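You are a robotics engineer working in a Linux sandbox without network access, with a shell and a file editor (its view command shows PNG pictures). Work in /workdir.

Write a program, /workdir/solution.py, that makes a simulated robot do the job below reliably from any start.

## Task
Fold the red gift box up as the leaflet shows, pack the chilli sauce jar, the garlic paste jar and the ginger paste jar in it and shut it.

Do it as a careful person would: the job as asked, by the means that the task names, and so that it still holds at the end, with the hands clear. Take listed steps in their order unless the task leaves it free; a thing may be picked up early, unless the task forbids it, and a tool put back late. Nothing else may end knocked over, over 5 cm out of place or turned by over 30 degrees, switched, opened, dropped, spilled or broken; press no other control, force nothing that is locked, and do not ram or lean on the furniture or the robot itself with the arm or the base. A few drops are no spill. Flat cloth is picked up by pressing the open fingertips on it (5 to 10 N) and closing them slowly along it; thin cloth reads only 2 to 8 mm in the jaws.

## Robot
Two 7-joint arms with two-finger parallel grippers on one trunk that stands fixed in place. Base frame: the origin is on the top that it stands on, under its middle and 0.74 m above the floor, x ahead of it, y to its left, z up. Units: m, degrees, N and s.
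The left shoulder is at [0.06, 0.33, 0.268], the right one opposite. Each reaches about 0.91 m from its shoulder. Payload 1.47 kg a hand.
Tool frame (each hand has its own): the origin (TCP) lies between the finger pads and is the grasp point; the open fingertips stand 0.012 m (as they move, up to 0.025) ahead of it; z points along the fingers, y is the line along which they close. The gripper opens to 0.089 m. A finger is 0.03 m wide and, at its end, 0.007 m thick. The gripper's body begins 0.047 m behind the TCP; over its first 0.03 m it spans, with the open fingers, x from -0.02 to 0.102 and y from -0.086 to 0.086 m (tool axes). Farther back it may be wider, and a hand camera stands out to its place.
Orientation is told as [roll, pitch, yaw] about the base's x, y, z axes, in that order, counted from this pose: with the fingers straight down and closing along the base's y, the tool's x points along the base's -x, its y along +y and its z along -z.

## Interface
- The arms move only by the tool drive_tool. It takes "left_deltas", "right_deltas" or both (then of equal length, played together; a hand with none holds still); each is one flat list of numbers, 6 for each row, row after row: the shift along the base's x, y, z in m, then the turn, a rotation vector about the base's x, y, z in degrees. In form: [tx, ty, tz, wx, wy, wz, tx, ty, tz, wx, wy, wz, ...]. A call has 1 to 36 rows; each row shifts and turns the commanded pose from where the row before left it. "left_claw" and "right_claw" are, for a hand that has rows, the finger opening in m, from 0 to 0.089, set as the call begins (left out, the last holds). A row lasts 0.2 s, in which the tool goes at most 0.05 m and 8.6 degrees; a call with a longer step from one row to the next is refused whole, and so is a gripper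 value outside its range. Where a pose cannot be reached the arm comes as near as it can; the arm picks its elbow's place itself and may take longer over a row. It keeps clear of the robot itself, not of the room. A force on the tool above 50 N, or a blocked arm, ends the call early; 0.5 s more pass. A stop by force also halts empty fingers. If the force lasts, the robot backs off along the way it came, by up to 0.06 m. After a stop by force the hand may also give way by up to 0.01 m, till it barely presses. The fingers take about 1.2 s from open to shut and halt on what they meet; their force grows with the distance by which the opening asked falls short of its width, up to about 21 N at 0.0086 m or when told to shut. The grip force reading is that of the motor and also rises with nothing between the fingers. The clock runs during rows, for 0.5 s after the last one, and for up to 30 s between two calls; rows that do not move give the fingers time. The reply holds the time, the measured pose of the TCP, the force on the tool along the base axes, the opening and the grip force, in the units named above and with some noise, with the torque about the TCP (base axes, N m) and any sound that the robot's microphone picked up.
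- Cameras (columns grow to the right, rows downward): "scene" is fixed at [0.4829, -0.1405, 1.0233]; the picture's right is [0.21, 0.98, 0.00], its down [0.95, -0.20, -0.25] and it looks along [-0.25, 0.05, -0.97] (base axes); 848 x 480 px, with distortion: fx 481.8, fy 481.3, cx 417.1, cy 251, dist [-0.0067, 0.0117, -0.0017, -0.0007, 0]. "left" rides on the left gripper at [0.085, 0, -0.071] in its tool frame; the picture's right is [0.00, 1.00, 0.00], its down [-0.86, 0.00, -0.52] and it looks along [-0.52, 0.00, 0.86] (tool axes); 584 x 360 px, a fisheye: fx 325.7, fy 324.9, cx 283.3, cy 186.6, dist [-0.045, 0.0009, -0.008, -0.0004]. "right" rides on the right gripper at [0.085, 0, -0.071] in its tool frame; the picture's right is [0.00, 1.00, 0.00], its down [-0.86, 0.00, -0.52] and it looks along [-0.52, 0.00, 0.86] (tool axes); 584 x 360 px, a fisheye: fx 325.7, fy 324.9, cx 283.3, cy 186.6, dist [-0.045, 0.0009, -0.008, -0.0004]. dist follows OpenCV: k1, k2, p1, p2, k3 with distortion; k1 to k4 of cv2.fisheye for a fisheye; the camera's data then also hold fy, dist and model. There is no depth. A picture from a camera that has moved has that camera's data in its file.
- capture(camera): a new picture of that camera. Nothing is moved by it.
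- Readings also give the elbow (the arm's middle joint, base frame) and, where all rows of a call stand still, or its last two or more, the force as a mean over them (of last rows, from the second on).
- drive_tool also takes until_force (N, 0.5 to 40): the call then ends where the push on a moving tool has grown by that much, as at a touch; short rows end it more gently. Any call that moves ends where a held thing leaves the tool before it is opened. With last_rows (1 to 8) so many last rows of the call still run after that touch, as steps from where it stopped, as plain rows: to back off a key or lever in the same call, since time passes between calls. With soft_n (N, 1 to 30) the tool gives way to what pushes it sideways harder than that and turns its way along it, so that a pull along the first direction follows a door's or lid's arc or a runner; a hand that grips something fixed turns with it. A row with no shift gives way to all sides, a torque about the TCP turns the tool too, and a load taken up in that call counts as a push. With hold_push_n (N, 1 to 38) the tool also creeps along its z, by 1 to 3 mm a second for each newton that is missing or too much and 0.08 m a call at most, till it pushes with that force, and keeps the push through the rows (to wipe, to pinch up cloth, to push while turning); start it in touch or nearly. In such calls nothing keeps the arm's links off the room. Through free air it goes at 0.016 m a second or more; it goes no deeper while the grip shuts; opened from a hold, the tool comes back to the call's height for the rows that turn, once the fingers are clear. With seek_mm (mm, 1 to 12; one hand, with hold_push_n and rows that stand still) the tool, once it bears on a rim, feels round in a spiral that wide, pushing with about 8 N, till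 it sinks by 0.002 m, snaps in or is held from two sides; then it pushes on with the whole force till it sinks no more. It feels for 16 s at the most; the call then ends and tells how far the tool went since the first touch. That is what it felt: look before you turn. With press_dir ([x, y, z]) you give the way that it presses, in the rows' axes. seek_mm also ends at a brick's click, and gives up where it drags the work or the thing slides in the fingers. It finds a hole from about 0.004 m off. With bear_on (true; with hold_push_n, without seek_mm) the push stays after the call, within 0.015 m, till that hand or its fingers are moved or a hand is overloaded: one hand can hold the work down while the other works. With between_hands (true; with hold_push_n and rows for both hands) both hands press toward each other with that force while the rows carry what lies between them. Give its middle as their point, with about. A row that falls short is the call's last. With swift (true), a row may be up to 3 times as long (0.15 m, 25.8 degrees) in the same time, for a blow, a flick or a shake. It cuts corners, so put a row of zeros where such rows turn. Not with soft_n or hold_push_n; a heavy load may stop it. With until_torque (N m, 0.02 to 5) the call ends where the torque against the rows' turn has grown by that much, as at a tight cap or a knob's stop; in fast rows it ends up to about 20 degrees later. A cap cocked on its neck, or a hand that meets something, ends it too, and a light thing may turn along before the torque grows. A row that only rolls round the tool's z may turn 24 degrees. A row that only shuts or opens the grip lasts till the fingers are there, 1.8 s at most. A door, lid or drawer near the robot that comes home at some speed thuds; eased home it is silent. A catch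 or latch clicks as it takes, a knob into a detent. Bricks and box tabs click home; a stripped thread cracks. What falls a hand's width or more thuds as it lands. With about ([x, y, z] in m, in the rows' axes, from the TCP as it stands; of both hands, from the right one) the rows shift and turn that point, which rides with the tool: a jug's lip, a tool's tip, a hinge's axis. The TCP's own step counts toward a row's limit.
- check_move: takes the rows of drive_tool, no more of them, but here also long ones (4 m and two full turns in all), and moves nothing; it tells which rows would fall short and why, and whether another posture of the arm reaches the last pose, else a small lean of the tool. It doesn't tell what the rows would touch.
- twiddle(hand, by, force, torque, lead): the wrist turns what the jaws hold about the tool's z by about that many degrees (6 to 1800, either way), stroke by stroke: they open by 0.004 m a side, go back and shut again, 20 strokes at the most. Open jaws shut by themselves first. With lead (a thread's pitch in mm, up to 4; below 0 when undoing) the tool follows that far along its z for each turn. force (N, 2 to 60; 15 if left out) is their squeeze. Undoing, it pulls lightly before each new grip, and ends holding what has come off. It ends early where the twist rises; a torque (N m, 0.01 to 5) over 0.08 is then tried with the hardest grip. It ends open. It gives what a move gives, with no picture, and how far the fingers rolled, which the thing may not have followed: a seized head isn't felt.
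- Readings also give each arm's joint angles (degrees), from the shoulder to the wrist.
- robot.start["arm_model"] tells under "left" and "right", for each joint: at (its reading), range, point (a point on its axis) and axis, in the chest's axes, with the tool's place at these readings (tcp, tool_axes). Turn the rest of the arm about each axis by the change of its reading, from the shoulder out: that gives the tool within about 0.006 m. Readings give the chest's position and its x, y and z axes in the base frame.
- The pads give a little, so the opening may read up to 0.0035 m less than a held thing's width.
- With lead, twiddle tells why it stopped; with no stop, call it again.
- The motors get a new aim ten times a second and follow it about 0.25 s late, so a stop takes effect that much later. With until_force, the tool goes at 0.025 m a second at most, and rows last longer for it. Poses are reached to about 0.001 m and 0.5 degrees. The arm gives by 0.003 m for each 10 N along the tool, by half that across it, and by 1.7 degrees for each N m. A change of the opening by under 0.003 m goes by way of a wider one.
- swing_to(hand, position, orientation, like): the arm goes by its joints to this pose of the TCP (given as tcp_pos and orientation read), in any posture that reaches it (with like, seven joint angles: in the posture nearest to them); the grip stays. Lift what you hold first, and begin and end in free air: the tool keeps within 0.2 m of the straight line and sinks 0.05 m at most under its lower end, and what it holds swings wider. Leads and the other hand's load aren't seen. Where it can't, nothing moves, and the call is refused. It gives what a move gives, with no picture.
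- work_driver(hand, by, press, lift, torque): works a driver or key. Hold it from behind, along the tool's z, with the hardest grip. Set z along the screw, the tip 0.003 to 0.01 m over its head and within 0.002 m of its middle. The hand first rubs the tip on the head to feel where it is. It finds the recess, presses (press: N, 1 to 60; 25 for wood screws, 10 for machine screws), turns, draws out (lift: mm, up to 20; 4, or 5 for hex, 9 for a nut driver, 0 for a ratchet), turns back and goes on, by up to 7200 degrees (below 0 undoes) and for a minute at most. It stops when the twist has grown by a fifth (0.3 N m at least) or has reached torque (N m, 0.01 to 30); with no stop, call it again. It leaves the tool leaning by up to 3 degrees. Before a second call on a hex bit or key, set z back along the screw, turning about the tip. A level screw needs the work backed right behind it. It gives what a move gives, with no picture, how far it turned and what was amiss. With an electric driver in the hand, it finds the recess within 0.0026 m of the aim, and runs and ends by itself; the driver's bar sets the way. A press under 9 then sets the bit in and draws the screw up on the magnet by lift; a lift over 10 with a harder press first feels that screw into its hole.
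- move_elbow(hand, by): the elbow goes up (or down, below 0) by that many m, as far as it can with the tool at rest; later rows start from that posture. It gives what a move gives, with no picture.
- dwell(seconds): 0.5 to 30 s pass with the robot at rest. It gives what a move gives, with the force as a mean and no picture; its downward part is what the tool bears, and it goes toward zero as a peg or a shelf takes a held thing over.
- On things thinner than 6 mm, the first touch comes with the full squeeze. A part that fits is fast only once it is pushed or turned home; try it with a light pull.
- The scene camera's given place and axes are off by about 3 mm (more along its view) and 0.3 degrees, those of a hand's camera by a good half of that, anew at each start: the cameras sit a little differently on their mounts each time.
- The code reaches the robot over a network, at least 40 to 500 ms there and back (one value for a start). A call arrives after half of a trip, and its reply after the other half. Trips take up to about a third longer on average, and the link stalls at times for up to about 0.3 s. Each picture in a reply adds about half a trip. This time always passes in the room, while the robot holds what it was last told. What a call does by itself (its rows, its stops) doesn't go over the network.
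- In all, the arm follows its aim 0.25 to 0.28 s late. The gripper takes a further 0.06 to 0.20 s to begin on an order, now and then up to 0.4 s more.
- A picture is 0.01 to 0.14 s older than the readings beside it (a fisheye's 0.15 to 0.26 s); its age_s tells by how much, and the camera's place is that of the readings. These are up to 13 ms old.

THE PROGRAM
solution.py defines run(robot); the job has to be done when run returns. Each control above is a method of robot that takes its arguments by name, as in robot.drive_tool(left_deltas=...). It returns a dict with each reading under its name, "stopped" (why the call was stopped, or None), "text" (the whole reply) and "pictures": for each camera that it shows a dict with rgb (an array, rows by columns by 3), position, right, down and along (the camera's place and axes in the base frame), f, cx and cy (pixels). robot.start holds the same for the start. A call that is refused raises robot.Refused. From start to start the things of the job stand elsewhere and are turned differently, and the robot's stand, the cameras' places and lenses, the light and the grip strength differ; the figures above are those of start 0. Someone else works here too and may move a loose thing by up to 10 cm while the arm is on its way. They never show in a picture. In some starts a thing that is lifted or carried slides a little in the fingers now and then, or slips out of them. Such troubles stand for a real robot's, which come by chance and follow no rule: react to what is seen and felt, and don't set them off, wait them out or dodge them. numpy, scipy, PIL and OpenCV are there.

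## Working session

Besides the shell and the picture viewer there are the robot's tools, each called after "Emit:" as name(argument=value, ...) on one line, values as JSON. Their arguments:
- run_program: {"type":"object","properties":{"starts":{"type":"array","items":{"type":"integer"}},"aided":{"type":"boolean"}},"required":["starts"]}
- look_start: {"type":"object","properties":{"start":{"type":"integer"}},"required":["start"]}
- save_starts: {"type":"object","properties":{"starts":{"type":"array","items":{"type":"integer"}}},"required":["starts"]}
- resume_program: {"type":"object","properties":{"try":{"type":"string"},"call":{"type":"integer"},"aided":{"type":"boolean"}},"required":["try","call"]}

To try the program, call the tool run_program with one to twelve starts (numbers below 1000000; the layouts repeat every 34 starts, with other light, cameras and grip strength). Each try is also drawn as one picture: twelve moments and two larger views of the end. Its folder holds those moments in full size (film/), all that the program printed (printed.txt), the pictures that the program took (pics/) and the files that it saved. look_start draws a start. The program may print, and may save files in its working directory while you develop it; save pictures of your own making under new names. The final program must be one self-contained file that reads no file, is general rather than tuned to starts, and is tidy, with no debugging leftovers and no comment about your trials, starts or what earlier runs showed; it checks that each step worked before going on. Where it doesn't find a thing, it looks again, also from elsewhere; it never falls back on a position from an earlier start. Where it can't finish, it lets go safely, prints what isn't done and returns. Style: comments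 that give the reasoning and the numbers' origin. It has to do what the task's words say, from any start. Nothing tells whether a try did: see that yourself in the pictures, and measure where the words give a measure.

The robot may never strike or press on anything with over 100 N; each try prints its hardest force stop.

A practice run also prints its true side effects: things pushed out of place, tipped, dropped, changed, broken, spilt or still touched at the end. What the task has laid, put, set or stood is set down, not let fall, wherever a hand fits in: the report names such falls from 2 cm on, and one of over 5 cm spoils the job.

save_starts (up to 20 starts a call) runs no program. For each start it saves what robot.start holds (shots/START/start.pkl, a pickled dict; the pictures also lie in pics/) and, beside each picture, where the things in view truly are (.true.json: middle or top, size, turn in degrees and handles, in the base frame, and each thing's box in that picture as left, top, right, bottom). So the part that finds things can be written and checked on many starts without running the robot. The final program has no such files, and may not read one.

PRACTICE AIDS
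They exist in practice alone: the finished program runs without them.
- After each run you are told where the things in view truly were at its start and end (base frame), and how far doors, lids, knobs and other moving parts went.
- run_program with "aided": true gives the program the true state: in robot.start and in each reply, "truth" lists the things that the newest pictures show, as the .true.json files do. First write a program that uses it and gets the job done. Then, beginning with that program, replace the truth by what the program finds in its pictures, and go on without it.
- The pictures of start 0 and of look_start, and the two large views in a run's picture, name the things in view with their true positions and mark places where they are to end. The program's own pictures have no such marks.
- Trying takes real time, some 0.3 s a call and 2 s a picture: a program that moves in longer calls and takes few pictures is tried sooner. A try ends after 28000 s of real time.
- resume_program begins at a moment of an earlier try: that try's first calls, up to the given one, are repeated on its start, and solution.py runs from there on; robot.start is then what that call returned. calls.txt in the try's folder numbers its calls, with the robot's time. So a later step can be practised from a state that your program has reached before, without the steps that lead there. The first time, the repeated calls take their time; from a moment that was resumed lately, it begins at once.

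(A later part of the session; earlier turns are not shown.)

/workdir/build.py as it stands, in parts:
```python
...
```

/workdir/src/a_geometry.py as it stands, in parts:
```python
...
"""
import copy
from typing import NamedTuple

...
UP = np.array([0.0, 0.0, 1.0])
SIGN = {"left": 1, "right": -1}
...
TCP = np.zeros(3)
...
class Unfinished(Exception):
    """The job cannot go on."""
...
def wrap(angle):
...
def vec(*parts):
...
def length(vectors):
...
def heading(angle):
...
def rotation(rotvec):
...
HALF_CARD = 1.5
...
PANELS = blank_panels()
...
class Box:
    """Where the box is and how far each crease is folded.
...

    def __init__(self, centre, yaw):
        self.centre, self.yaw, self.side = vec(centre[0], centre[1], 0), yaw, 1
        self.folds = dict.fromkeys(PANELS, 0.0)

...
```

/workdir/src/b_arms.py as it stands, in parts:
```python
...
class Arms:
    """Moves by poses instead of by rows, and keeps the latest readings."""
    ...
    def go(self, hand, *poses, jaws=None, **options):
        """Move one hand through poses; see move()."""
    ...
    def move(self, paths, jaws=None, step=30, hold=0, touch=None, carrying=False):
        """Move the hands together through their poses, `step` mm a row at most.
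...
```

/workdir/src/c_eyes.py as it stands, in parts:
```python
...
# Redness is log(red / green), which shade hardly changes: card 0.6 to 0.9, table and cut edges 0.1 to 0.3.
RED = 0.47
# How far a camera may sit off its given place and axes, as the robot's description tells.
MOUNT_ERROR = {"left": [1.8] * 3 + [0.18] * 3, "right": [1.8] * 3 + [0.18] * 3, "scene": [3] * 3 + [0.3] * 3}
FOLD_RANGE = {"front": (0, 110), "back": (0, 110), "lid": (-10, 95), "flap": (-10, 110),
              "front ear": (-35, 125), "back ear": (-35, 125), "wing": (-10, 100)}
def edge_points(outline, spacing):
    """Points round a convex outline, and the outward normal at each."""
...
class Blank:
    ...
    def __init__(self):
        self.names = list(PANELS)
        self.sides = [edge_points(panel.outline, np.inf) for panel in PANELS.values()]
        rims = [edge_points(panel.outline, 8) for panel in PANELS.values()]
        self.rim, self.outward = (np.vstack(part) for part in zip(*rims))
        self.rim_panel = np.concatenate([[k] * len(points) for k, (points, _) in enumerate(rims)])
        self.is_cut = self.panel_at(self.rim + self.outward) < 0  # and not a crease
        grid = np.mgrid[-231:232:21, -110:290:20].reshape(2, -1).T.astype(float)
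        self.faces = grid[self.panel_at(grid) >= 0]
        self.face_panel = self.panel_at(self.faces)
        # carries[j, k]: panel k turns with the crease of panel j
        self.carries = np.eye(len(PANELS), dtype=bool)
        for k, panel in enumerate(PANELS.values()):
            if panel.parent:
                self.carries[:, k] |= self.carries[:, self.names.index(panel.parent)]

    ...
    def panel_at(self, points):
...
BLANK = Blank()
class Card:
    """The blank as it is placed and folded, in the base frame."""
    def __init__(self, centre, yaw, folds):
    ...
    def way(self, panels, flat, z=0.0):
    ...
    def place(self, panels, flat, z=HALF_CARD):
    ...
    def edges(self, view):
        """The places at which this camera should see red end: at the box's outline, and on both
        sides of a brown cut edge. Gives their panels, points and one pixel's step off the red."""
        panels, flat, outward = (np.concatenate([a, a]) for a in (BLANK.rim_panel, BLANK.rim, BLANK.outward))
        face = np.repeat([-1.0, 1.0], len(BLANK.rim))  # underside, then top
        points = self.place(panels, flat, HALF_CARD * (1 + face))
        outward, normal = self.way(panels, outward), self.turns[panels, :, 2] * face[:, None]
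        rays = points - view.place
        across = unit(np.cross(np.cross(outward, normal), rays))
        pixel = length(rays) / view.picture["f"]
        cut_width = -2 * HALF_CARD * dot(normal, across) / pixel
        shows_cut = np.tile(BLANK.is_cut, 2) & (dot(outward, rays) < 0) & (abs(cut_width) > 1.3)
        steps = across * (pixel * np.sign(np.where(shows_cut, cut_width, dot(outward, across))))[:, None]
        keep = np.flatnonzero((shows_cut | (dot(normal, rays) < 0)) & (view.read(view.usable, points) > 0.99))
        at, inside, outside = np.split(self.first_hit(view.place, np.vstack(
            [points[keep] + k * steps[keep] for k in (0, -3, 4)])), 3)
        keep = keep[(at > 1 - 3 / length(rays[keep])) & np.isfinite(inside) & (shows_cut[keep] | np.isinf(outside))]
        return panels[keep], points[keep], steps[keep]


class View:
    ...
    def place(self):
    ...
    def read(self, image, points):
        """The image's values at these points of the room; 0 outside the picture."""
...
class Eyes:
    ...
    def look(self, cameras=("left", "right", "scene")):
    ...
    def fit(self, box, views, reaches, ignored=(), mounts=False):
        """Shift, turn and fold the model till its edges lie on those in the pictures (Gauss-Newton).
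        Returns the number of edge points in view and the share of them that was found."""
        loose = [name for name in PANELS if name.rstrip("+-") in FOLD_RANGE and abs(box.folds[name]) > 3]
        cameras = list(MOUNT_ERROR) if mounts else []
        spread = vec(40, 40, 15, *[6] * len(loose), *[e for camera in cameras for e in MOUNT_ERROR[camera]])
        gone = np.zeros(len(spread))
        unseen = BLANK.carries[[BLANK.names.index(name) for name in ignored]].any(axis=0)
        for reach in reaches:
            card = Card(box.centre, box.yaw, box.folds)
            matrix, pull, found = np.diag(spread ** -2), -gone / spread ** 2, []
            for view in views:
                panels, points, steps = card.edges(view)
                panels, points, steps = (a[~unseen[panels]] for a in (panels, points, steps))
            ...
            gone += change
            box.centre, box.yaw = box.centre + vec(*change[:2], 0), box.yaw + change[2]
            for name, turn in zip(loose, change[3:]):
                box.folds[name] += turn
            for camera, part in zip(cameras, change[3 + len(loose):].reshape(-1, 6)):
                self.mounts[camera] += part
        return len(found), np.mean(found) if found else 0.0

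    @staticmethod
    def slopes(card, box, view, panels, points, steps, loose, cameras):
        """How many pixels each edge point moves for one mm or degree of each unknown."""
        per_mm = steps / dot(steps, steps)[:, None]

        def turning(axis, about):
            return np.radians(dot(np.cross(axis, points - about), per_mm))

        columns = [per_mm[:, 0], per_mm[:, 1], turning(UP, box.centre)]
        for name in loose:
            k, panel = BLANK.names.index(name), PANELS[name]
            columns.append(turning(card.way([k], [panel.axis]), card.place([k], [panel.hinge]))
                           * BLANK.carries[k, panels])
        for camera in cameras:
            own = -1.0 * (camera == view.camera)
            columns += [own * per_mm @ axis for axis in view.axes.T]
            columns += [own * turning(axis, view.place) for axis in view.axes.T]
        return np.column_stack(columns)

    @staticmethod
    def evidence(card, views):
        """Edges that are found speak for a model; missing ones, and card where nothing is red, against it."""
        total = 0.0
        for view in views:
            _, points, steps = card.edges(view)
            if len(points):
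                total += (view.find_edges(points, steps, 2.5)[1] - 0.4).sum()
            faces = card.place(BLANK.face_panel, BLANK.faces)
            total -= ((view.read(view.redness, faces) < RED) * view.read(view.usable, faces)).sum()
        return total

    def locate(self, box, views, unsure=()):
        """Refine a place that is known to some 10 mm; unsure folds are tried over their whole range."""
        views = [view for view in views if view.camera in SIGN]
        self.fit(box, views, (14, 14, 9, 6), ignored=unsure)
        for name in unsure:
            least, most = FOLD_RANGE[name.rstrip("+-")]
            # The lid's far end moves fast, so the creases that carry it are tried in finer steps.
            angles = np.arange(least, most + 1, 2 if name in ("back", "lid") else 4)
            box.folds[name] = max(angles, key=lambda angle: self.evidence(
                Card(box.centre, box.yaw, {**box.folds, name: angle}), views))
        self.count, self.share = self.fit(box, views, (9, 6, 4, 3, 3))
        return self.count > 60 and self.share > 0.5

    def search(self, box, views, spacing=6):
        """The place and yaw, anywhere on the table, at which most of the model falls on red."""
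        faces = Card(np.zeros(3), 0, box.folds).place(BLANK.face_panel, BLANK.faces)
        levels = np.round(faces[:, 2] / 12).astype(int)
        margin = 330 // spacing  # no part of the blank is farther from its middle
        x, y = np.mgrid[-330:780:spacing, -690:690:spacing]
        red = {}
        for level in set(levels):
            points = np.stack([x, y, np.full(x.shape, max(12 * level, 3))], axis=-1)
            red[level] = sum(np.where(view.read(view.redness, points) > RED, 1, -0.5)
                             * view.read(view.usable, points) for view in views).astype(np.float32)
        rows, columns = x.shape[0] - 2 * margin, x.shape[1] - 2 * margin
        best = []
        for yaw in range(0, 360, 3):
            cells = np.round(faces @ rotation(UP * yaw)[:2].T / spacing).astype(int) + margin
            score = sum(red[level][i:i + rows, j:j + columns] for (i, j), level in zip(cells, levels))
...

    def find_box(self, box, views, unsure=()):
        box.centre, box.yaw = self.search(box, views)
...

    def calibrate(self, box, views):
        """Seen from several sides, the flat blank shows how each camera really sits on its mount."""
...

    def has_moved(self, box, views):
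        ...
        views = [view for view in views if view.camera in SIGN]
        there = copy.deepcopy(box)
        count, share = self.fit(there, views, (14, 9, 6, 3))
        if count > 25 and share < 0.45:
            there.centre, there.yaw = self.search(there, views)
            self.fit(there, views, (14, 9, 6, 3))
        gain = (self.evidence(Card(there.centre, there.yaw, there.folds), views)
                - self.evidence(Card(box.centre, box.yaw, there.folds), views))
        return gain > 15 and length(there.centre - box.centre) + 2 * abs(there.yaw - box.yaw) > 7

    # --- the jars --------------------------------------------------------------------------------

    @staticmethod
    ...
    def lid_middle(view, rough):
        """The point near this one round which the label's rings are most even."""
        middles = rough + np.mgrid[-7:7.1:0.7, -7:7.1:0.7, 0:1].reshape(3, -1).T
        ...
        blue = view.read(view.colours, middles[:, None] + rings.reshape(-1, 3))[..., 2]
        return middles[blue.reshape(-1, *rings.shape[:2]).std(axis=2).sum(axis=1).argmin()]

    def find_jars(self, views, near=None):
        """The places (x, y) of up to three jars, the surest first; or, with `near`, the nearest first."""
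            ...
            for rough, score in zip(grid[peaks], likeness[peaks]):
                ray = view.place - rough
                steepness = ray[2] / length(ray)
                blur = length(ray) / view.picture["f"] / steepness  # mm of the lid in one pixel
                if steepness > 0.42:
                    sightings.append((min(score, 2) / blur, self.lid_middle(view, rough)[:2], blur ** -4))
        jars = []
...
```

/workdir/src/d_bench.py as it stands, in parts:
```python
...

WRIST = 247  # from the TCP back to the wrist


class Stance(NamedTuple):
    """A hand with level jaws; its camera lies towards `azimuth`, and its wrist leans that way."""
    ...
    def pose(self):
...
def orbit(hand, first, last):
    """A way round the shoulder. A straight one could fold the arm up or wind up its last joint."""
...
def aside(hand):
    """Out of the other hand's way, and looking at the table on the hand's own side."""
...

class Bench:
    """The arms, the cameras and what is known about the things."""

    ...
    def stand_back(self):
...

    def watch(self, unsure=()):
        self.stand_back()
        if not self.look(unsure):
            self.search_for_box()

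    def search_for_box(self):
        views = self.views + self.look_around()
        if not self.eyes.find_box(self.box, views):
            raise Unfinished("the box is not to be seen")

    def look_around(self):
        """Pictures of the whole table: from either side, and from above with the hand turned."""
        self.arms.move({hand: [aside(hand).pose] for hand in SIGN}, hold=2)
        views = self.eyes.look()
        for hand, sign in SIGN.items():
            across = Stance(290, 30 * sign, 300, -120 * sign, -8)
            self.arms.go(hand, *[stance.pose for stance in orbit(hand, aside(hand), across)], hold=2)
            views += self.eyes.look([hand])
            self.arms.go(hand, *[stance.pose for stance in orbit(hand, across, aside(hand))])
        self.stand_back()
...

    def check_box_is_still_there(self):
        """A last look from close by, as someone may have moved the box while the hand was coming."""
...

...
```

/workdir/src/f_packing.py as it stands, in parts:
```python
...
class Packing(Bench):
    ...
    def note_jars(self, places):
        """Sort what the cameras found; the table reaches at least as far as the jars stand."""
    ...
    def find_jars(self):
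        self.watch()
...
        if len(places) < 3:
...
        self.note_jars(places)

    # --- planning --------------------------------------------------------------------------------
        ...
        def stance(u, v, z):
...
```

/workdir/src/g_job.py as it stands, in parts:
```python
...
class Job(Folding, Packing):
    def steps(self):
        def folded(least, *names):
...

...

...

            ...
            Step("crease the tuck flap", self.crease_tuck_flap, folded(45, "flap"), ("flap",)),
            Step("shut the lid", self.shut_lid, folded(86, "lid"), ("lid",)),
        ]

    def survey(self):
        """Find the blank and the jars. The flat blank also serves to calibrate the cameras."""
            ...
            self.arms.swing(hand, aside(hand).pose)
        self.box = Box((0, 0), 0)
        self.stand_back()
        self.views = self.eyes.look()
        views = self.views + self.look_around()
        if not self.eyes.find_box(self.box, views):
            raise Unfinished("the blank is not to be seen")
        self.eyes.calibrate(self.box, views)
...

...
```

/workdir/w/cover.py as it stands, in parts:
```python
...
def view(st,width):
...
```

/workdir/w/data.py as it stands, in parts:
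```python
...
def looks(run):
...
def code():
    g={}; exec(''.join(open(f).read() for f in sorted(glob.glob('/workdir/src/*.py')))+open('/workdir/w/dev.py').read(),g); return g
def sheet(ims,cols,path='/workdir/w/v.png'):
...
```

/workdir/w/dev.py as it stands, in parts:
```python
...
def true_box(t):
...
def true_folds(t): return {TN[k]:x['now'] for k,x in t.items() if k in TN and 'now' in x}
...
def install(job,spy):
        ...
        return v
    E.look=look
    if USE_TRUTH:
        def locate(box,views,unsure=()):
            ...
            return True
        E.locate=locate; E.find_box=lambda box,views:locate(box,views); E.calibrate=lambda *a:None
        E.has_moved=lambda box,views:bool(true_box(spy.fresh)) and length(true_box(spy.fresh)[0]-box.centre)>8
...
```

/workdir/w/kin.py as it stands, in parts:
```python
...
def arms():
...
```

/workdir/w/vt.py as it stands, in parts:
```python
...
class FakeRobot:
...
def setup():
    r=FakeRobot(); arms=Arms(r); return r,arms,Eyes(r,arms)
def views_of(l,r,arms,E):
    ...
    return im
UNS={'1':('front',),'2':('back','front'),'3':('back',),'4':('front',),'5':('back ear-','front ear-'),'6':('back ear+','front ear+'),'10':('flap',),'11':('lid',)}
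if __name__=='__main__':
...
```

```bash
cd /workdir && python3 - <<'E'
p='/workdir/src/c_eyes.py'; s=open(p).read()
def rep(a,b):
    global s
    assert s.count(a)==1,(s.count(a),a); s=s.replace(a,b)
rep('''round which the label's rings are most even."""''','''round which the label's rings are most even, and how uneven they are."""''')
rep('''        return middles[blue.reshape(-1, *rings.shape[:2]).std(axis=2).sum(axis=1).argmin()]
''','''        unevenness = blue.reshape(-1, *rings.shape[:2]).std(axis=2).mean(axis=1)
        return middles[unevenness.argmin(), :2], unevenness.min()
''')
rep('''                ray = view.place - rough
''','''                place, unevenness = self.lid_middle(view, rough)
                ray = view.place - rough
''')
rep('''                if steepness > 0.42:
                    sightings.append((min(score, 2) / blur, self.lid_middle(view, rough)[:2], blur ** -4))''',
'''                # The label on a jar's side is pale and lettered too, but not round.
                if steepness > 0.42 and unevenness < 0.15:
                    sightings.append((min(score, 2) / blur, place, blur ** -4))''')
# printed frame
rep('''        self.rim, self.outward = (np.vstack(part) for part in zip(*rims))
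        self.rim_panel = np.concatenate([[k] * len(points) for k, (points, _) in enumerate(rims)])
        self.is_cut = self.panel_at(self.rim + self.outward) < 0  # and not a crease
''','''        rim, outward = (np.vstack(part) for part in zip(*rims))
        panel = np.concatenate([[k] * len(points) for k, (points, _) in enumerate(rims)])
        frame, off_frame = edge_points(LID_FRAME, 8)
        # Red may end at the rim of the top (face 1), at that of the underside, and at either side of the frame.
        self.edge = np.vstack([rim, rim, frame - off_frame / 2, frame + off_frame / 2])
        self.outward = np.vstack([outward, outward, off_frame, -off_frame])
        self.edge_panel = np.r_[panel, panel, [self.names.index("lid")] * 2 * len(frame)]
        self.edge_face = np.where(np.arange(len(self.edge)) < len(rim), 1.0, -1.0)
        self.is_print = np.arange(len(self.edge)) >= 2 * len(rim)
        self.is_cut = self.panel_at(self.edge + self.outward) < 0  # and not a crease
''')
rep('''        panels, flat, outward = (np.concatenate([a, a]) for a in (BLANK.rim_panel, BLANK.rim, BLANK.outward))
        face = np.repeat([-1.0, 1.0], len(BLANK.rim))  # underside, then top
        points = self.place(panels, flat, HALF_CARD * (1 + face))
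        outward, normal = self.way(panels, outward), self.turns[panels, :, 2] * face[:, None]
''','''        panels, face = BLANK.edge_panel, BLANK.edge_face
        points = self.place(panels, BLANK.edge, HALF_CARD * (1 + face))
        outward, normal = self.way(panels, BLANK.outward), self.turns[panels, :, 2] * face[:, None]
''')
rep("np.tile(BLANK.is_cut, 2) &","BLANK.is_cut &")
rep('''        keep = keep[(at > 1 - 3 / length(rays[keep])) & np.isfinite(inside) & (shows_cut[keep] | np.isinf(outside))]
''','''        ends = (shows_cut | BLANK.is_print)[keep] | np.isinf(outside)
        keep = keep[(at > 1 - 3 / length(rays[keep])) & np.isfinite(inside) & ends]
''')
rep('''at the box's outline, and on both
        sides of a brown cut edge. Gives''','''at the box's outline, and on both
        sides of a brown cut edge or a gold line. Gives''')
rep('''RED = 0.47
''','''RED = 0.47
LID_FRAME = [(-76, 130.6), (76, 130.6), (76, 219.4), (-76, 219.4)]  # a gold line on the lid's outside
''')
rep('''        loose = [name for name in PANELS if name.rstrip("+-") in FOLD_RANGE and abs(box.folds[name]) > 3]
''','''        loose = [name for name in PANELS if name.rstrip("+-") in FOLD_RANGE and abs(box.folds[name]) > 3
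                 and not ("ear" in name and box.folds["outer" + name[-1]] > 45)]
''')
a=s.index('    def locate('); b=s.index('    def search(')
s=s[:a]+'''    def refine(self, box, views, unsure):
        """Refine a place that is known to some 10 mm; unsure folds are tried over their whole range."""
        self.fit(box, views, (14, 14, 9, 6), ignored=unsure)
        for name in unsure:
            least, most = FOLD_RANGE[name.rstrip("+-")]
            # The lid's far end moves fast, so the creases that carry it are tried in finer steps.
            angles = np.arange(least, most + 1, 2 if name in ("back", "lid") else 4)
            # Where the pictures do not tell, as for a flap inside the box, the expected angle wins.
            box.folds[name] = max(angles, key=lambda angle: self.evidence(
                Card(box.centre, box.yaw, {**box.folds, name: angle}), views) - abs(angle - box.folds[name]) / 15)
        return self.fit(box, views, (9, 6, 4, 3, 3))

'''+s[b:]
a=s.index('    def find_box('); b=s.index('    def calibrate(')
s=s[:a]+'''    def locate(self, box, views, unsure=()):
        """Bring the box up to date: look where it was, and all over the table if it fits badly there.
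        Returns whether it was found; a true fit finds 0.7 to 0.95 of the model's edges."""
        close_views = [view for view in views if view.camera in SIGN]
        here, there = copy.deepcopy(box), copy.deepcopy(box)
        fits = [(here, *self.refine(here, close_views, unsure))]
        if fits[0][1] < 60 or fits[0][2] < 0.8:
            there.centre, there.yaw = self.search(there, views)
            fits.append((there, *self.refine(there, close_views, unsure)))
        best, count, share = max(fits, key=lambda fit: self.evidence(
            Card(fit[0].centre, fit[0].yaw, fit[0].folds), close_views))
        if count < 40 or share < 0.55:
            return False
        box.centre, box.yaw, box.folds = best.centre, best.yaw, best.folds
        return True

'''+s[b:]
a=s.index('        views = [view for view in views if view.camera in SIGN]\n        there = copy'); b=s.index('    # --- the jars')
s=s[:a]+'''        there = copy.deepcopy(box)
        if not self.locate(there, views):
            return False
        views = [view for view in views if view.camera in SIGN]
        gain = (self.evidence(Card(there.centre, there.yaw, there.folds), views)
                - self.evidence(Card(box.centre, box.yaw, there.folds), views))
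        return gain > 15 and length(there.centre - box.centre) + 2 * abs(there.yaw - box.yaw) > 7

'''+s[b:]
open(p,'w').write(s)

p='/workdir/src/d_bench.py'; s=open(p).read()
rep('''class Bench:''','''def across(hand):
    """Over the middle, looking between the arms."""
    return Stance(290, 30 * SIGN[hand], 300, -120 * SIGN[hand], -8)


def outward(hand):
    """Looking behind the hand's own arm."""
    return Stance(270, 375 * SIGN[hand], 270, -35 * SIGN[hand], -5)


class Bench:''')
a=s.index('    def watch('); b=s.index('    def check_box_is')
s=s[:a]+'''    def watch(self, unsure=()):
        self.stand_back()
        if not self.look(unsure) and not self.eyes.locate(self.box, self.look_around([across]), unsure):
            raise Unfinished("the box is not to be seen")

    def look_around(self, lookouts, enough=lambda views: False):
        """Add pictures from either side to the last ones, and from these lookouts till there are enough."""
        self.arms.move({hand: [aside(hand).pose] for hand in SIGN}, jaws=dict.fromkeys(SIGN, 89), hold=4)
        views = self.views + self.eyes.look()
        for lookout in lookouts:
            for hand in SIGN:
                if not enough(views):
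                    self.arms.go(hand, *[stance.pose for stance in orbit(hand, aside(hand), lookout(hand))], hold=2)
                    views += self.eyes.look([hand])
                    self.arms.go(hand, *[stance.pose for stance in orbit(hand, lookout(hand), aside(hand))])
        self.stand_back()
        return views

'''+s[b:]
open(p,'w').write(s)

p='/workdir/src/f_packing.py'; s=open(p).read()
rep('''        self.watch()
        places = self.eyes.find_jars(self.views)
        if len(places) < 3:
            places = self.eyes.find_jars(self.views + self.look_around())
        self.note_jars(places)
''','''        def enough(views):
            return len(self.eyes.find_jars(views)) == 3

        self.watch()
        views = self.views if enough(self.views) else self.look_around([across, outward], enough)
        self.note_jars(self.eyes.find_jars(views))
''')
open(p,'w').write(s)

p='/workdir/src/g_job.py'; s=open(p).read()
rep('''        self.box = Box((0, 0), 0)
        self.stand_back()
        self.views = self.eyes.look()
        views = self.views + self.look_around()
        if not self.eyes.find_box(self.box, views):
''','''        self.box = Box((0, 0), 0)
        self.stand_back()
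        self.views = self.eyes.look()
        views = self.look_around([across])
        self.box.centre, self.box.yaw = self.eyes.search(self.box, views)
        if not self.eyes.locate(self.box, views):
''')
rep('''folded(86, "lid"), ("lid",)),''','''self.lid_is_shut, ("lid", "flap", "wing-", "wing+")),''')
rep('''    def survey(self):''','''    def lid_is_shut(self):
        folds = self.box.folds
        return folds["lid"] > 86 and min(folds["flap"], folds["wing-"], folds["wing+"]) > 78

    def survey(self):''')
open(p,'w').write(s)

p='/workdir/w/dev.py'; s=open(p).read()
rep("E.find_box=lambda box,views:locate(box,views); ","")
rep('''    E.look=look
''','''    E.look=look; fit0=E.fit
    def fit(*a,**k): E.last=fit0(*a,**k); return E.last
    E.fit=fit
''')
open(p,'w').write(s)
p='/workdir/w/vt.py'; s=open(p).read()
rep("r=FakeRobot(); arms=Arms(r); return r,arms,Eyes(r,arms)","""r=FakeRobot(); arms=Arms(r); E=Eyes(r,arms); f0=E.fit
    def fit(*a,**k): E.count,E.share=f0(*a,**k); return E.count,E.share
    E.fit=fit
    def find_box(box,V): box.centre,box.yaw=E.search(box,V); return E.locate(box,V)
    E.find_box=find_box; return r,arms,E""")
rep("'11':('lid',)","'11':('lid','flap','wing-','wing+')")
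open(p,'w').write(s)
E
time python3 w/vt.py 053_start12,054_start12,055_start12 055:4
```

```text
find True [1.1 0.2] -0.03 1068 0.76 0.8s
calib [-0.6  0.2] 0.02 {'left': [0.4, 1.4, 3.4, -0.0, 0.0, -0.2], 'right': [-0.3, 1.0, -1.3, -0.2, -0.0, -0.1], 'scene': [0.8, -0.9, 2.3, 0.2, 0.1, 0.1]}
053 5 0 W True [-0.3  0.3] 0.1 415 0.76  0.3s
053 6 1 moved 01(48) True [-1.   0.3] 0.1 196 0.79  0.8s
053 7 1 W True [-0.5  0.3] 0.0 451 0.86 front=56/55 0.3s
053 8 2 moved 01(19) True [-0.8  0.3] 0.0 197 0.76  0.9s
053 9 2 W True [-1.  -0.2] -0.1 382 0.93 front=27/26 back=86/nan 0.7s
053 10 4 moved 00(36) True [-0.5 -0.3] -0.2 397 0.14  1.2s
053 11 4 W True [-0.6  0.2] 0.0 563 0.94 front=86/85 0.3s
053 12 5 moved 00(20) True [-1.1 -0.3] -0.1 542 0.08  1.4s
053 13 5 W True [-0.3  0.3] -0.3 525 0.94 front ear-=-9/-10 back ear-=-13/-13 0.8s
053 14 5 moved 00(73) True [0.5 0.7] -0.2 387 0.83  0.7s
053 15 5 W True [-0.4  0.6] 0.1 506 0.91 front ear-=91/90 back ear-=89/88 0.8s
053 16 6 moved 01(25) True [-0.1  0.3] 0.1 429 0.08  1.4s
053 17 6 W True [-0.3  0. ] -0.2 545 0.86 front ear+=-3/-10 back ear+=-14/-13 0.8s
053 18 6 moved 00(62) True [ 0.1 -0.2] -0.4 355 0.83 front ear-=85/90 0.6s
053 19 6 W True [-0.6  0. ] -0.1 492 0.88 front ear+=92/91 back ear+=89/88 0.7s
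053 20 7 moved 01(34) True [-0.6  0.3] -0.3 427 0.81 front ear-=96/90 0.7s
053 21 7 W True [-0.6  0. ] -0.1 504 0.92  0.1s
053 22 7 moved 01(43) True [-0.5  0.3] -0.3 409 0.89  0.7s
053 23 7 W True [-0.3 -0. ] 0.1 488 0.91  0.1s
053 24 7 moved 01(18) True [-0.8  0.4] 0.0 403 0.87  0.7s
053 25 7 W True [-0.6 -0.1] 0.1 485 0.93  0.1s
053 26 7 moved 01(28) True [-0.5  0.2] 0.0 398 0.9  0.7s
053 27 7 W True [-0.4  0.2] -0.2 479 0.93  0.1s
054 0 7 moved 01(48) True [-0.   1.2] -0.3 325 0.84  0.6s
054 1 7 moved 00(43) True [0.2 0.5] 0.1 353 0.06 front ear-=96/90 1.3s
054 2 7 W True [0.1 0.5] -0.2 529 0.91  0.1s
054 3 8 moved 01(40) True [ 0.3 -0.2] -0.3 425 0.06  1.5s
054 4 8 moved 01(16) True [ 0.9 -0.4] 0.0 270 0.05 front ear-=95/90 1.3s
054 5 8 W True [0.4 0. ] 0.1 555 0.85  0.1s
054 6 9 W True [0.4 0. ] 0.1 550 0.87  0.1s
054 8 9 W True [ 0.4 -0.2] 0.1 548 0.86  0.1s
054 10 9 W True [ 0.5 -0.2] 0.1 541 0.87  0.1s
054 12 9 W True [ 0.6 -0.2] 0.2 531 0.87  0.1s
054 13 10 moved 01(17) True [ 0.6 -0.3] 0.1 480 0.1  1.5s
054 14 10 W True [ 0.7 -0. ] 0.1 534 0.87 flap=-11/-1 0.4s
054 15 10 moved 01(30) True [ 0.6 -0.3] 0.1 479 0.1  1.5s
054 16 10 W True [ 1. -0.] 0.2 534 0.87 flap=-8/-1 0.4s
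054 17 10 moved 01(19) True [ 0.9 -0.4] 0.1 473 0.1  1.4s
054 18 10 W True [0.5 0.1] 0.1 531 0.88 flap=-8/-1 0.3s
054 19 10 moved 01(33) True [ 0.5 -0.3] 0.1 504 0.17  1.4s
054 20 10 W True [0.6 0. ] 0.1 534 0.87 flap=-11/-1 0.3s
055 0 10 W True [ 0.9 -0. ] 0.1 542 0.87 flap=-2/-1 ridge-=82/88 inner-=98/91 0.4s
055 1 10 moved 01(15) True [ 0.9 -0. ] 0.1 457 0.16  1.4s
055 2 10 W True [0.2 0. ] -0.1 546 0.87 flap=61/59 0.4s
055 3 11 moved 01(17) True [-0.   0.2] -0.1 332 0.86  0.3s
055 4 11 W True [0.4 0.2] 0.1 780 0.82 lid=95/91 flap=82/88 wing-=78/89 wing+=78/89 1.5s
real	0m35.164s
user	0m34.968s
sys	0m0.145s
```

View /workdir/w/v.png

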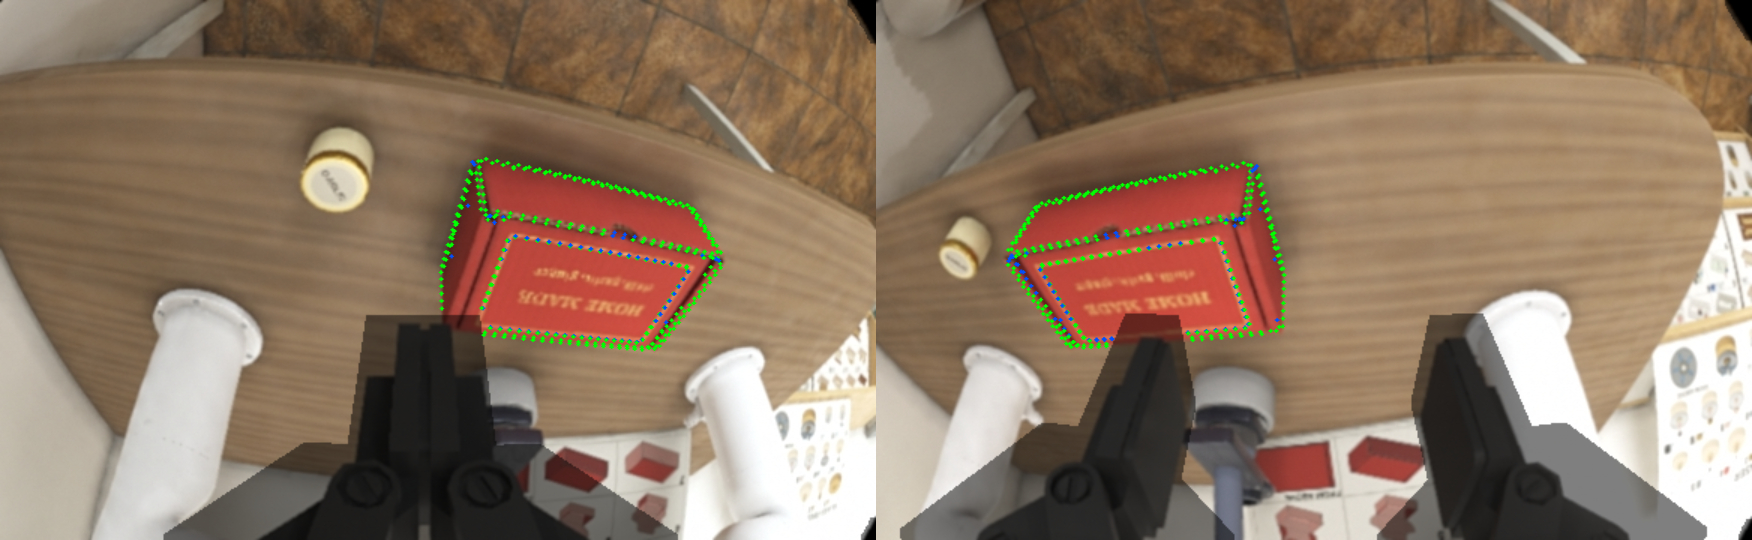

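```bash
cd /workdir && python3 - <<'E'
p='/workdir/src/c_eyes.py'; s=open(p).read()
a=s.index('    def search('); b=s.index('    def calibrate(')
s=s[:a]+'''    @staticmethod
    def search(box, views, reach, turn, spacing=6):
        """The likeliest places for the box within this reach and turn of its last one: those at which
        most of the model falls on red, and little of it beside."""
        faces = Card(np.zeros(3), 0, box.folds).place(BLANK.face_panel, BLANK.faces)
        levels = np.round(faces[:, 2] / 12).astype(int)
        margin = 330 // spacing  # no part of the blank is farther from its middle
        size = 2 * (reach // spacing)
        x, y = (np.mgrid[:size + 2 * margin, :size + 2 * margin] - margin - size / 2) * spacing + box.centre[:2, None, None]
        red = {}
        for level in set(levels):
            points = np.stack([x, y, np.full(x.shape, max(12 * level, 3))], axis=-1)
            red[level] = sum(np.where(view.read(view.redness, points) > RED, 1, -2)
                             * view.read(view.usable, points) for view in views).astype(np.float32)
        found = []
        for yaw in box.yaw + np.arange(-turn, turn, 3):
            cells = np.round(faces @ rotation(UP * yaw)[:2].T / spacing).astype(int) + margin
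            score = sum(red[level][i:i + size, j:j + size] for (i, j), level in zip(cells, levels))
            i, j = np.add(np.unravel_index(score.argmax(), score.shape), margin)
            found.append((score.max(), x[i, j], y[i, j], yaw))
        boxes = []
        for _, *centre, yaw in sorted(found, reverse=True):
            if all(abs(wrap(yaw - other.yaw)) > 7 for other in boxes):
                boxes.append(Box(centre, yaw, box.folds))
        return boxes[:5]

    def locate(self, box, views, unsure=(), reach=130, turn=45):
        """Bring the box up to date: look where it was, and round about if it fits badly there.
        Returns whether it was found; a true fit finds 0.7 to 0.95 of the model's edges."""
        close_views = [view for view in views if view.camera in SIGN]
        fits = []

        def fits_well(trial):
            count, share = self.refine(trial, close_views, unsure)
            if count > 40 and share > 0.55:
                fits.append((self.evidence(Card(trial.centre, trial.yaw, trial.folds), close_views), trial))
            return count > 60 and share > 0.8

        if not fits_well(Box(box.centre, box.yaw, box.folds)):
            any(map(fits_well, self.search(box, views, reach, turn)))
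        if fits:
            _, best = max(fits, key=lambda fit: fit[0])
            box.centre, box.yaw, box.folds = best.centre, best.yaw, best.folds
        return bool(fits)

'''+s[b:]
s=s.replace("there = copy.deepcopy(box)\n        if not","there = Box(box.centre, box.yaw, box.folds)\n        if not")
open(p,'w').write(s)
p='/workdir/src/a_geometry.py'; s=open(p).read()
s=s.replace('import copy\n','').replace('def __init__(self, centre, yaw):','def __init__(self, centre, yaw, folds=()):').replace('self.folds = dict.fromkeys(PANELS, 0.0)','self.folds = dict.fromkeys(PANELS, 0.0) | dict(folds)')
open(p,'w').write(s)
p='/workdir/src/g_job.py'; s=open(p).read()
s=s.replace('''        self.box.centre, self.box.yaw = self.eyes.search(self.box, views)
        if not self.eyes.locate(self.box, views):''','''        if not self.eyes.locate(self.box, views, reach=ANYWHERE, turn=180):''').replace("self.box = Box((0, 0), 0)","self.box = Box((250, 0), 90)")
open(p,'w').write(s)
p='/workdir/src/d_bench.py'; s=open(p).read()
s=s.replace('''        if not self.look(unsure) and not self.eyes.locate(self.box, self.look_around([across]), unsure):
''','''        if not (self.look(unsure) or self.eyes.locate(self.box, self.look_around([across]), unsure, ANYWHERE, 180)):
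''').replace('''WRIST = 247  # from the TCP back to the wrist
''','''WRIST = 247  # from the TCP back to the wrist
ANYWHERE = 400  # a search that reaches this far covers the table
''')
open(p,'w').write(s)
p='/workdir/w/vt.py'; s=open(p).read()
s=s.replace("box.centre,box.yaw=E.search(box,V); return E.locate(box,V)","box.centre,box.yaw=vec(250,0,0),90; return E.locate(box,V,reach=400,turn=180)")
open(p,'w').write(s)
E
python3 --version
cat > w/vs.py <<'E'
import sys; sys.path.insert(0,'/workdir/w')
from vt import *
r,arms,E=setup(); rng=np.random.default_rng(1); res={}
for run in sys.argv[1].split(','):
    L=looks(run); S=[l for l in L if l['tag']=='survey']
    if S:
        V=sum((views_of(l,r,arms,E) for l in S),[]); box=Box((0,0),0); t=time.time(); print(E.find_box(box,V),time.time()-t); E.calibrate(box,V)
    for i,l in enumerate(L):
        if l['tag']=='survey' or len(l['files'])<2 or not true_box(l['truth']): continue
        V=views_of(l,r,arms,E); c,yaw=true_box(l['truth']); watch=min(arms.pose(h).place[2] for h in SIGN)>240
        b=Box(c+rng.uniform(20,100)*heading(rng.uniform(0,360)),yaw+rng.uniform(-20,20),l['folds']); t=time.time()
        ok=E.locate(b,V,UNS.get(l['tag'],()) if watch else ()); good=ok and length(b.centre-c)<3 and abs(wrap(b.yaw-yaw))<2
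        res.setdefault('W' if watch else 'C',[]).append(good)
        if not good: print(run,i,l['tag'],'W' if watch else 'C',ok,(b.centre-c).round(),round(b.yaw-yaw),f'{time.time()-t:.1f}s')
print({k:(sum(v),len(v)) for k,v in res.items()})
E
(python3 w/vs.py 053_start12,054_start12,055_start12 > w/o1.txt &  python3 w/vs.py 053_start0,053_start23 > w/o2.txt; wait); cat w/o1.txt w/o2.txt
```

```text
Python 3.13.15
True 1.7087318897247314
053_start12 18 6 C False [-16. -19.   0.] 14 0.6s
{'W': (np.int64(25), 25), 'C': (np.int64(20), 21)}
True 1.891833782196045
True 1.6506690979003906
{'W': (np.int64(29), 29), 'C': (np.int64(25), 25)}
```

```bash
cd /workdir && python3 - <<'E'
import sys; sys.path.insert(0,'/workdir/w')
from vt import *
r,arms,E=setup(); L=looks('053_start12'); S=[l for l in L if l['tag']=='survey']
V=sum((views_of(l,r,arms,E) for l in S),[]); box=Box((0,0),0); E.find_box(box,V); E.calibrate(box,V)
l=looks('055_start12')[4]; V=views_of(l,r,arms,E); c,yaw=true_box(l['truth']); print(true_folds(l['truth']))
b=Box(c,yaw,l['folds']); E.locate(b,V,UNS['11']); print({k:round(v,1) for k,v in b.folds.items()})
b=Box(c,yaw,l['folds']); b.folds.update(true_folds(l['truth'])); card=Card(b.centre,b.yaw,b.folds); k=BLANK.names.index('lid')
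for v in V[:2]:
    for name,ax in (('v',1),('u',0)):
        t=np.arange(*((122,231,.25) if ax else (-87,87,.25))); prof=0
        for o in np.arange(-60,60,3) if ax else np.arange(135,215,3):
            F=np.c_[0*t+o,t] if ax else np.c_[t,0*t+o]
            P=card.place([k]*len(t),F,0.); prof=prof+np.where(v.read(v.usable,P)>.99,v.read(v.redness,P),0.7)
        n=len(t); print(v.camera,name,t[12:n//7+30][prof[12:n//7+30].argmin()],t[-n//7-10:-16][prof[-n//7-10:-16].argmin()])
for a in range(80,100,2): print(a,round(E.evidence(Card(c,yaw,{**b.folds,'lid':a}),V[:2])),end='; ')
E
```

```text
{'ridge+': 81.2, 'ridge-': 87.6, 'front ear+': 89.5, 'front ear-': 89.5, 'wing+': 89.1, 'wing-': 89.1, 'outer+': 89.6, 'inner+': 98.1, 'outer-': 89.6, 'inner-': 91.7, 'front': 86.0, 'lid': 91.1, 'flap': 88.5, 'back': 91.2}
{'floor': 0.0, 'front': np.float64(87.3), 'back': np.float64(88.5), 'lid': np.float64(95.1), 'flap': np.float64(82.2), 'front ear-': 89.5, 'back ear-': 89.5, 'wing-': np.float64(78.0), 'outer-': 89.5, 'ridge-': 88.3, 'inner-': 91.0, 'front ear+': 89.5, 'back ear+': 89.5, 'wing+': np.float64(78.0), 'outer+': 89.6, 'ridge+': 81.0, 'inner+': 98.2}
left v 130.75 219.75
left u -76.0 76.0
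right v 130.75 219.0
right u -75.25 76.5
80 244; 82 255; 84 279; 86 313; 88 342; 90 390; 92 368; 94 320; 96 312; 98 287; 
```

```bash
cd /workdir && python3 - <<'E'
p='/workdir/src/g_job.py'; s=open(p).read()
s=s.replace('''        folds = self.box.folds
        return folds["lid"] > 86 and min(folds["flap"], folds["wing-"], folds["wing+"]) > 78''','''        """The lid is level; a wing or the flap left outside would be folded by less than 60."""
        folds = self.box.folds
        return folds["back"] + folds["lid"] > 177 and min(folds["flap"], folds["wing-"], folds["wing+"]) > 60''')
open(p,'w').write(s)
p='/workdir/src/c_eyes.py'; s=open(p).read()
s=s.replace('"lid": (-10, 95)','"lid": (-10, 100)'); open(p,'w').write(s)
E
./build.py; cat last.sh tr.sh w/film.py
```

```text
#!/bin/bash
d=$(ls -d /workdir/runs/* | tail -1); head -${1:-40} $d/printed.txt | cut -c1-${2:-200}
#!/bin/bash
# tr.sh run t0 t1 [grep]
awk -v a=$2 -v b=$3 '$2>=a && $2<=b' /workdir/runs/$1*/trace.txt | grep -E "${4:-.}" | cut -d'|' -f1 | cut -d' ' -f2-
import sys,cv2,numpy as np,glob,pickle
# film.py run t0 t1 [cam] [max] : pictures of the looks between two times
run=glob.glob(f'/workdir/runs/{sys.argv[1]}*')[0]; t0,t1=float(sys.argv[2]),float(sys.argv[3]); cam=sys.argv[4] if len(sys.argv)>4 else ''
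T={int(l.split()[0]):float(l.split()[1]) for l in open(run+'/calls.txt') if l[0].isdigit() or l.strip()[0].isdigit()}
fs=sorted(glob.glob(run+'/pics/*.png')); calls=[float(l.split()[1]) for l in open(run+'/calls.txt') if ' capture' in l]
fs=fs[-len(calls):] if len(fs)>=len(calls) else fs; calls=calls[-len(fs):]
sel=[(f,t) for f,t in zip(fs,calls) if t0<=t<=t1 and cam.strip('-') in f.split('/')[-1]][:int(sys.argv[5]) if len(sys.argv)>5 else 6]
ims=[]
for f,t in sel:
    im=cv2.resize(cv2.imread(f),(584,345)); cv2.putText(im,f.split('/')[-1][:-4]+f' {t:.0f}',(4,18),0,0.6,(0,255,0),2); ims.append(im)
n=min(3,len(ims))
while len(ims)%n: ims.append(ims[0]*0)
cv2.imwrite('/workdir/w/v.png',np.vstack([np.hstack(ims[i:i+n]) for i in range(0,len(ims),n)]))
```

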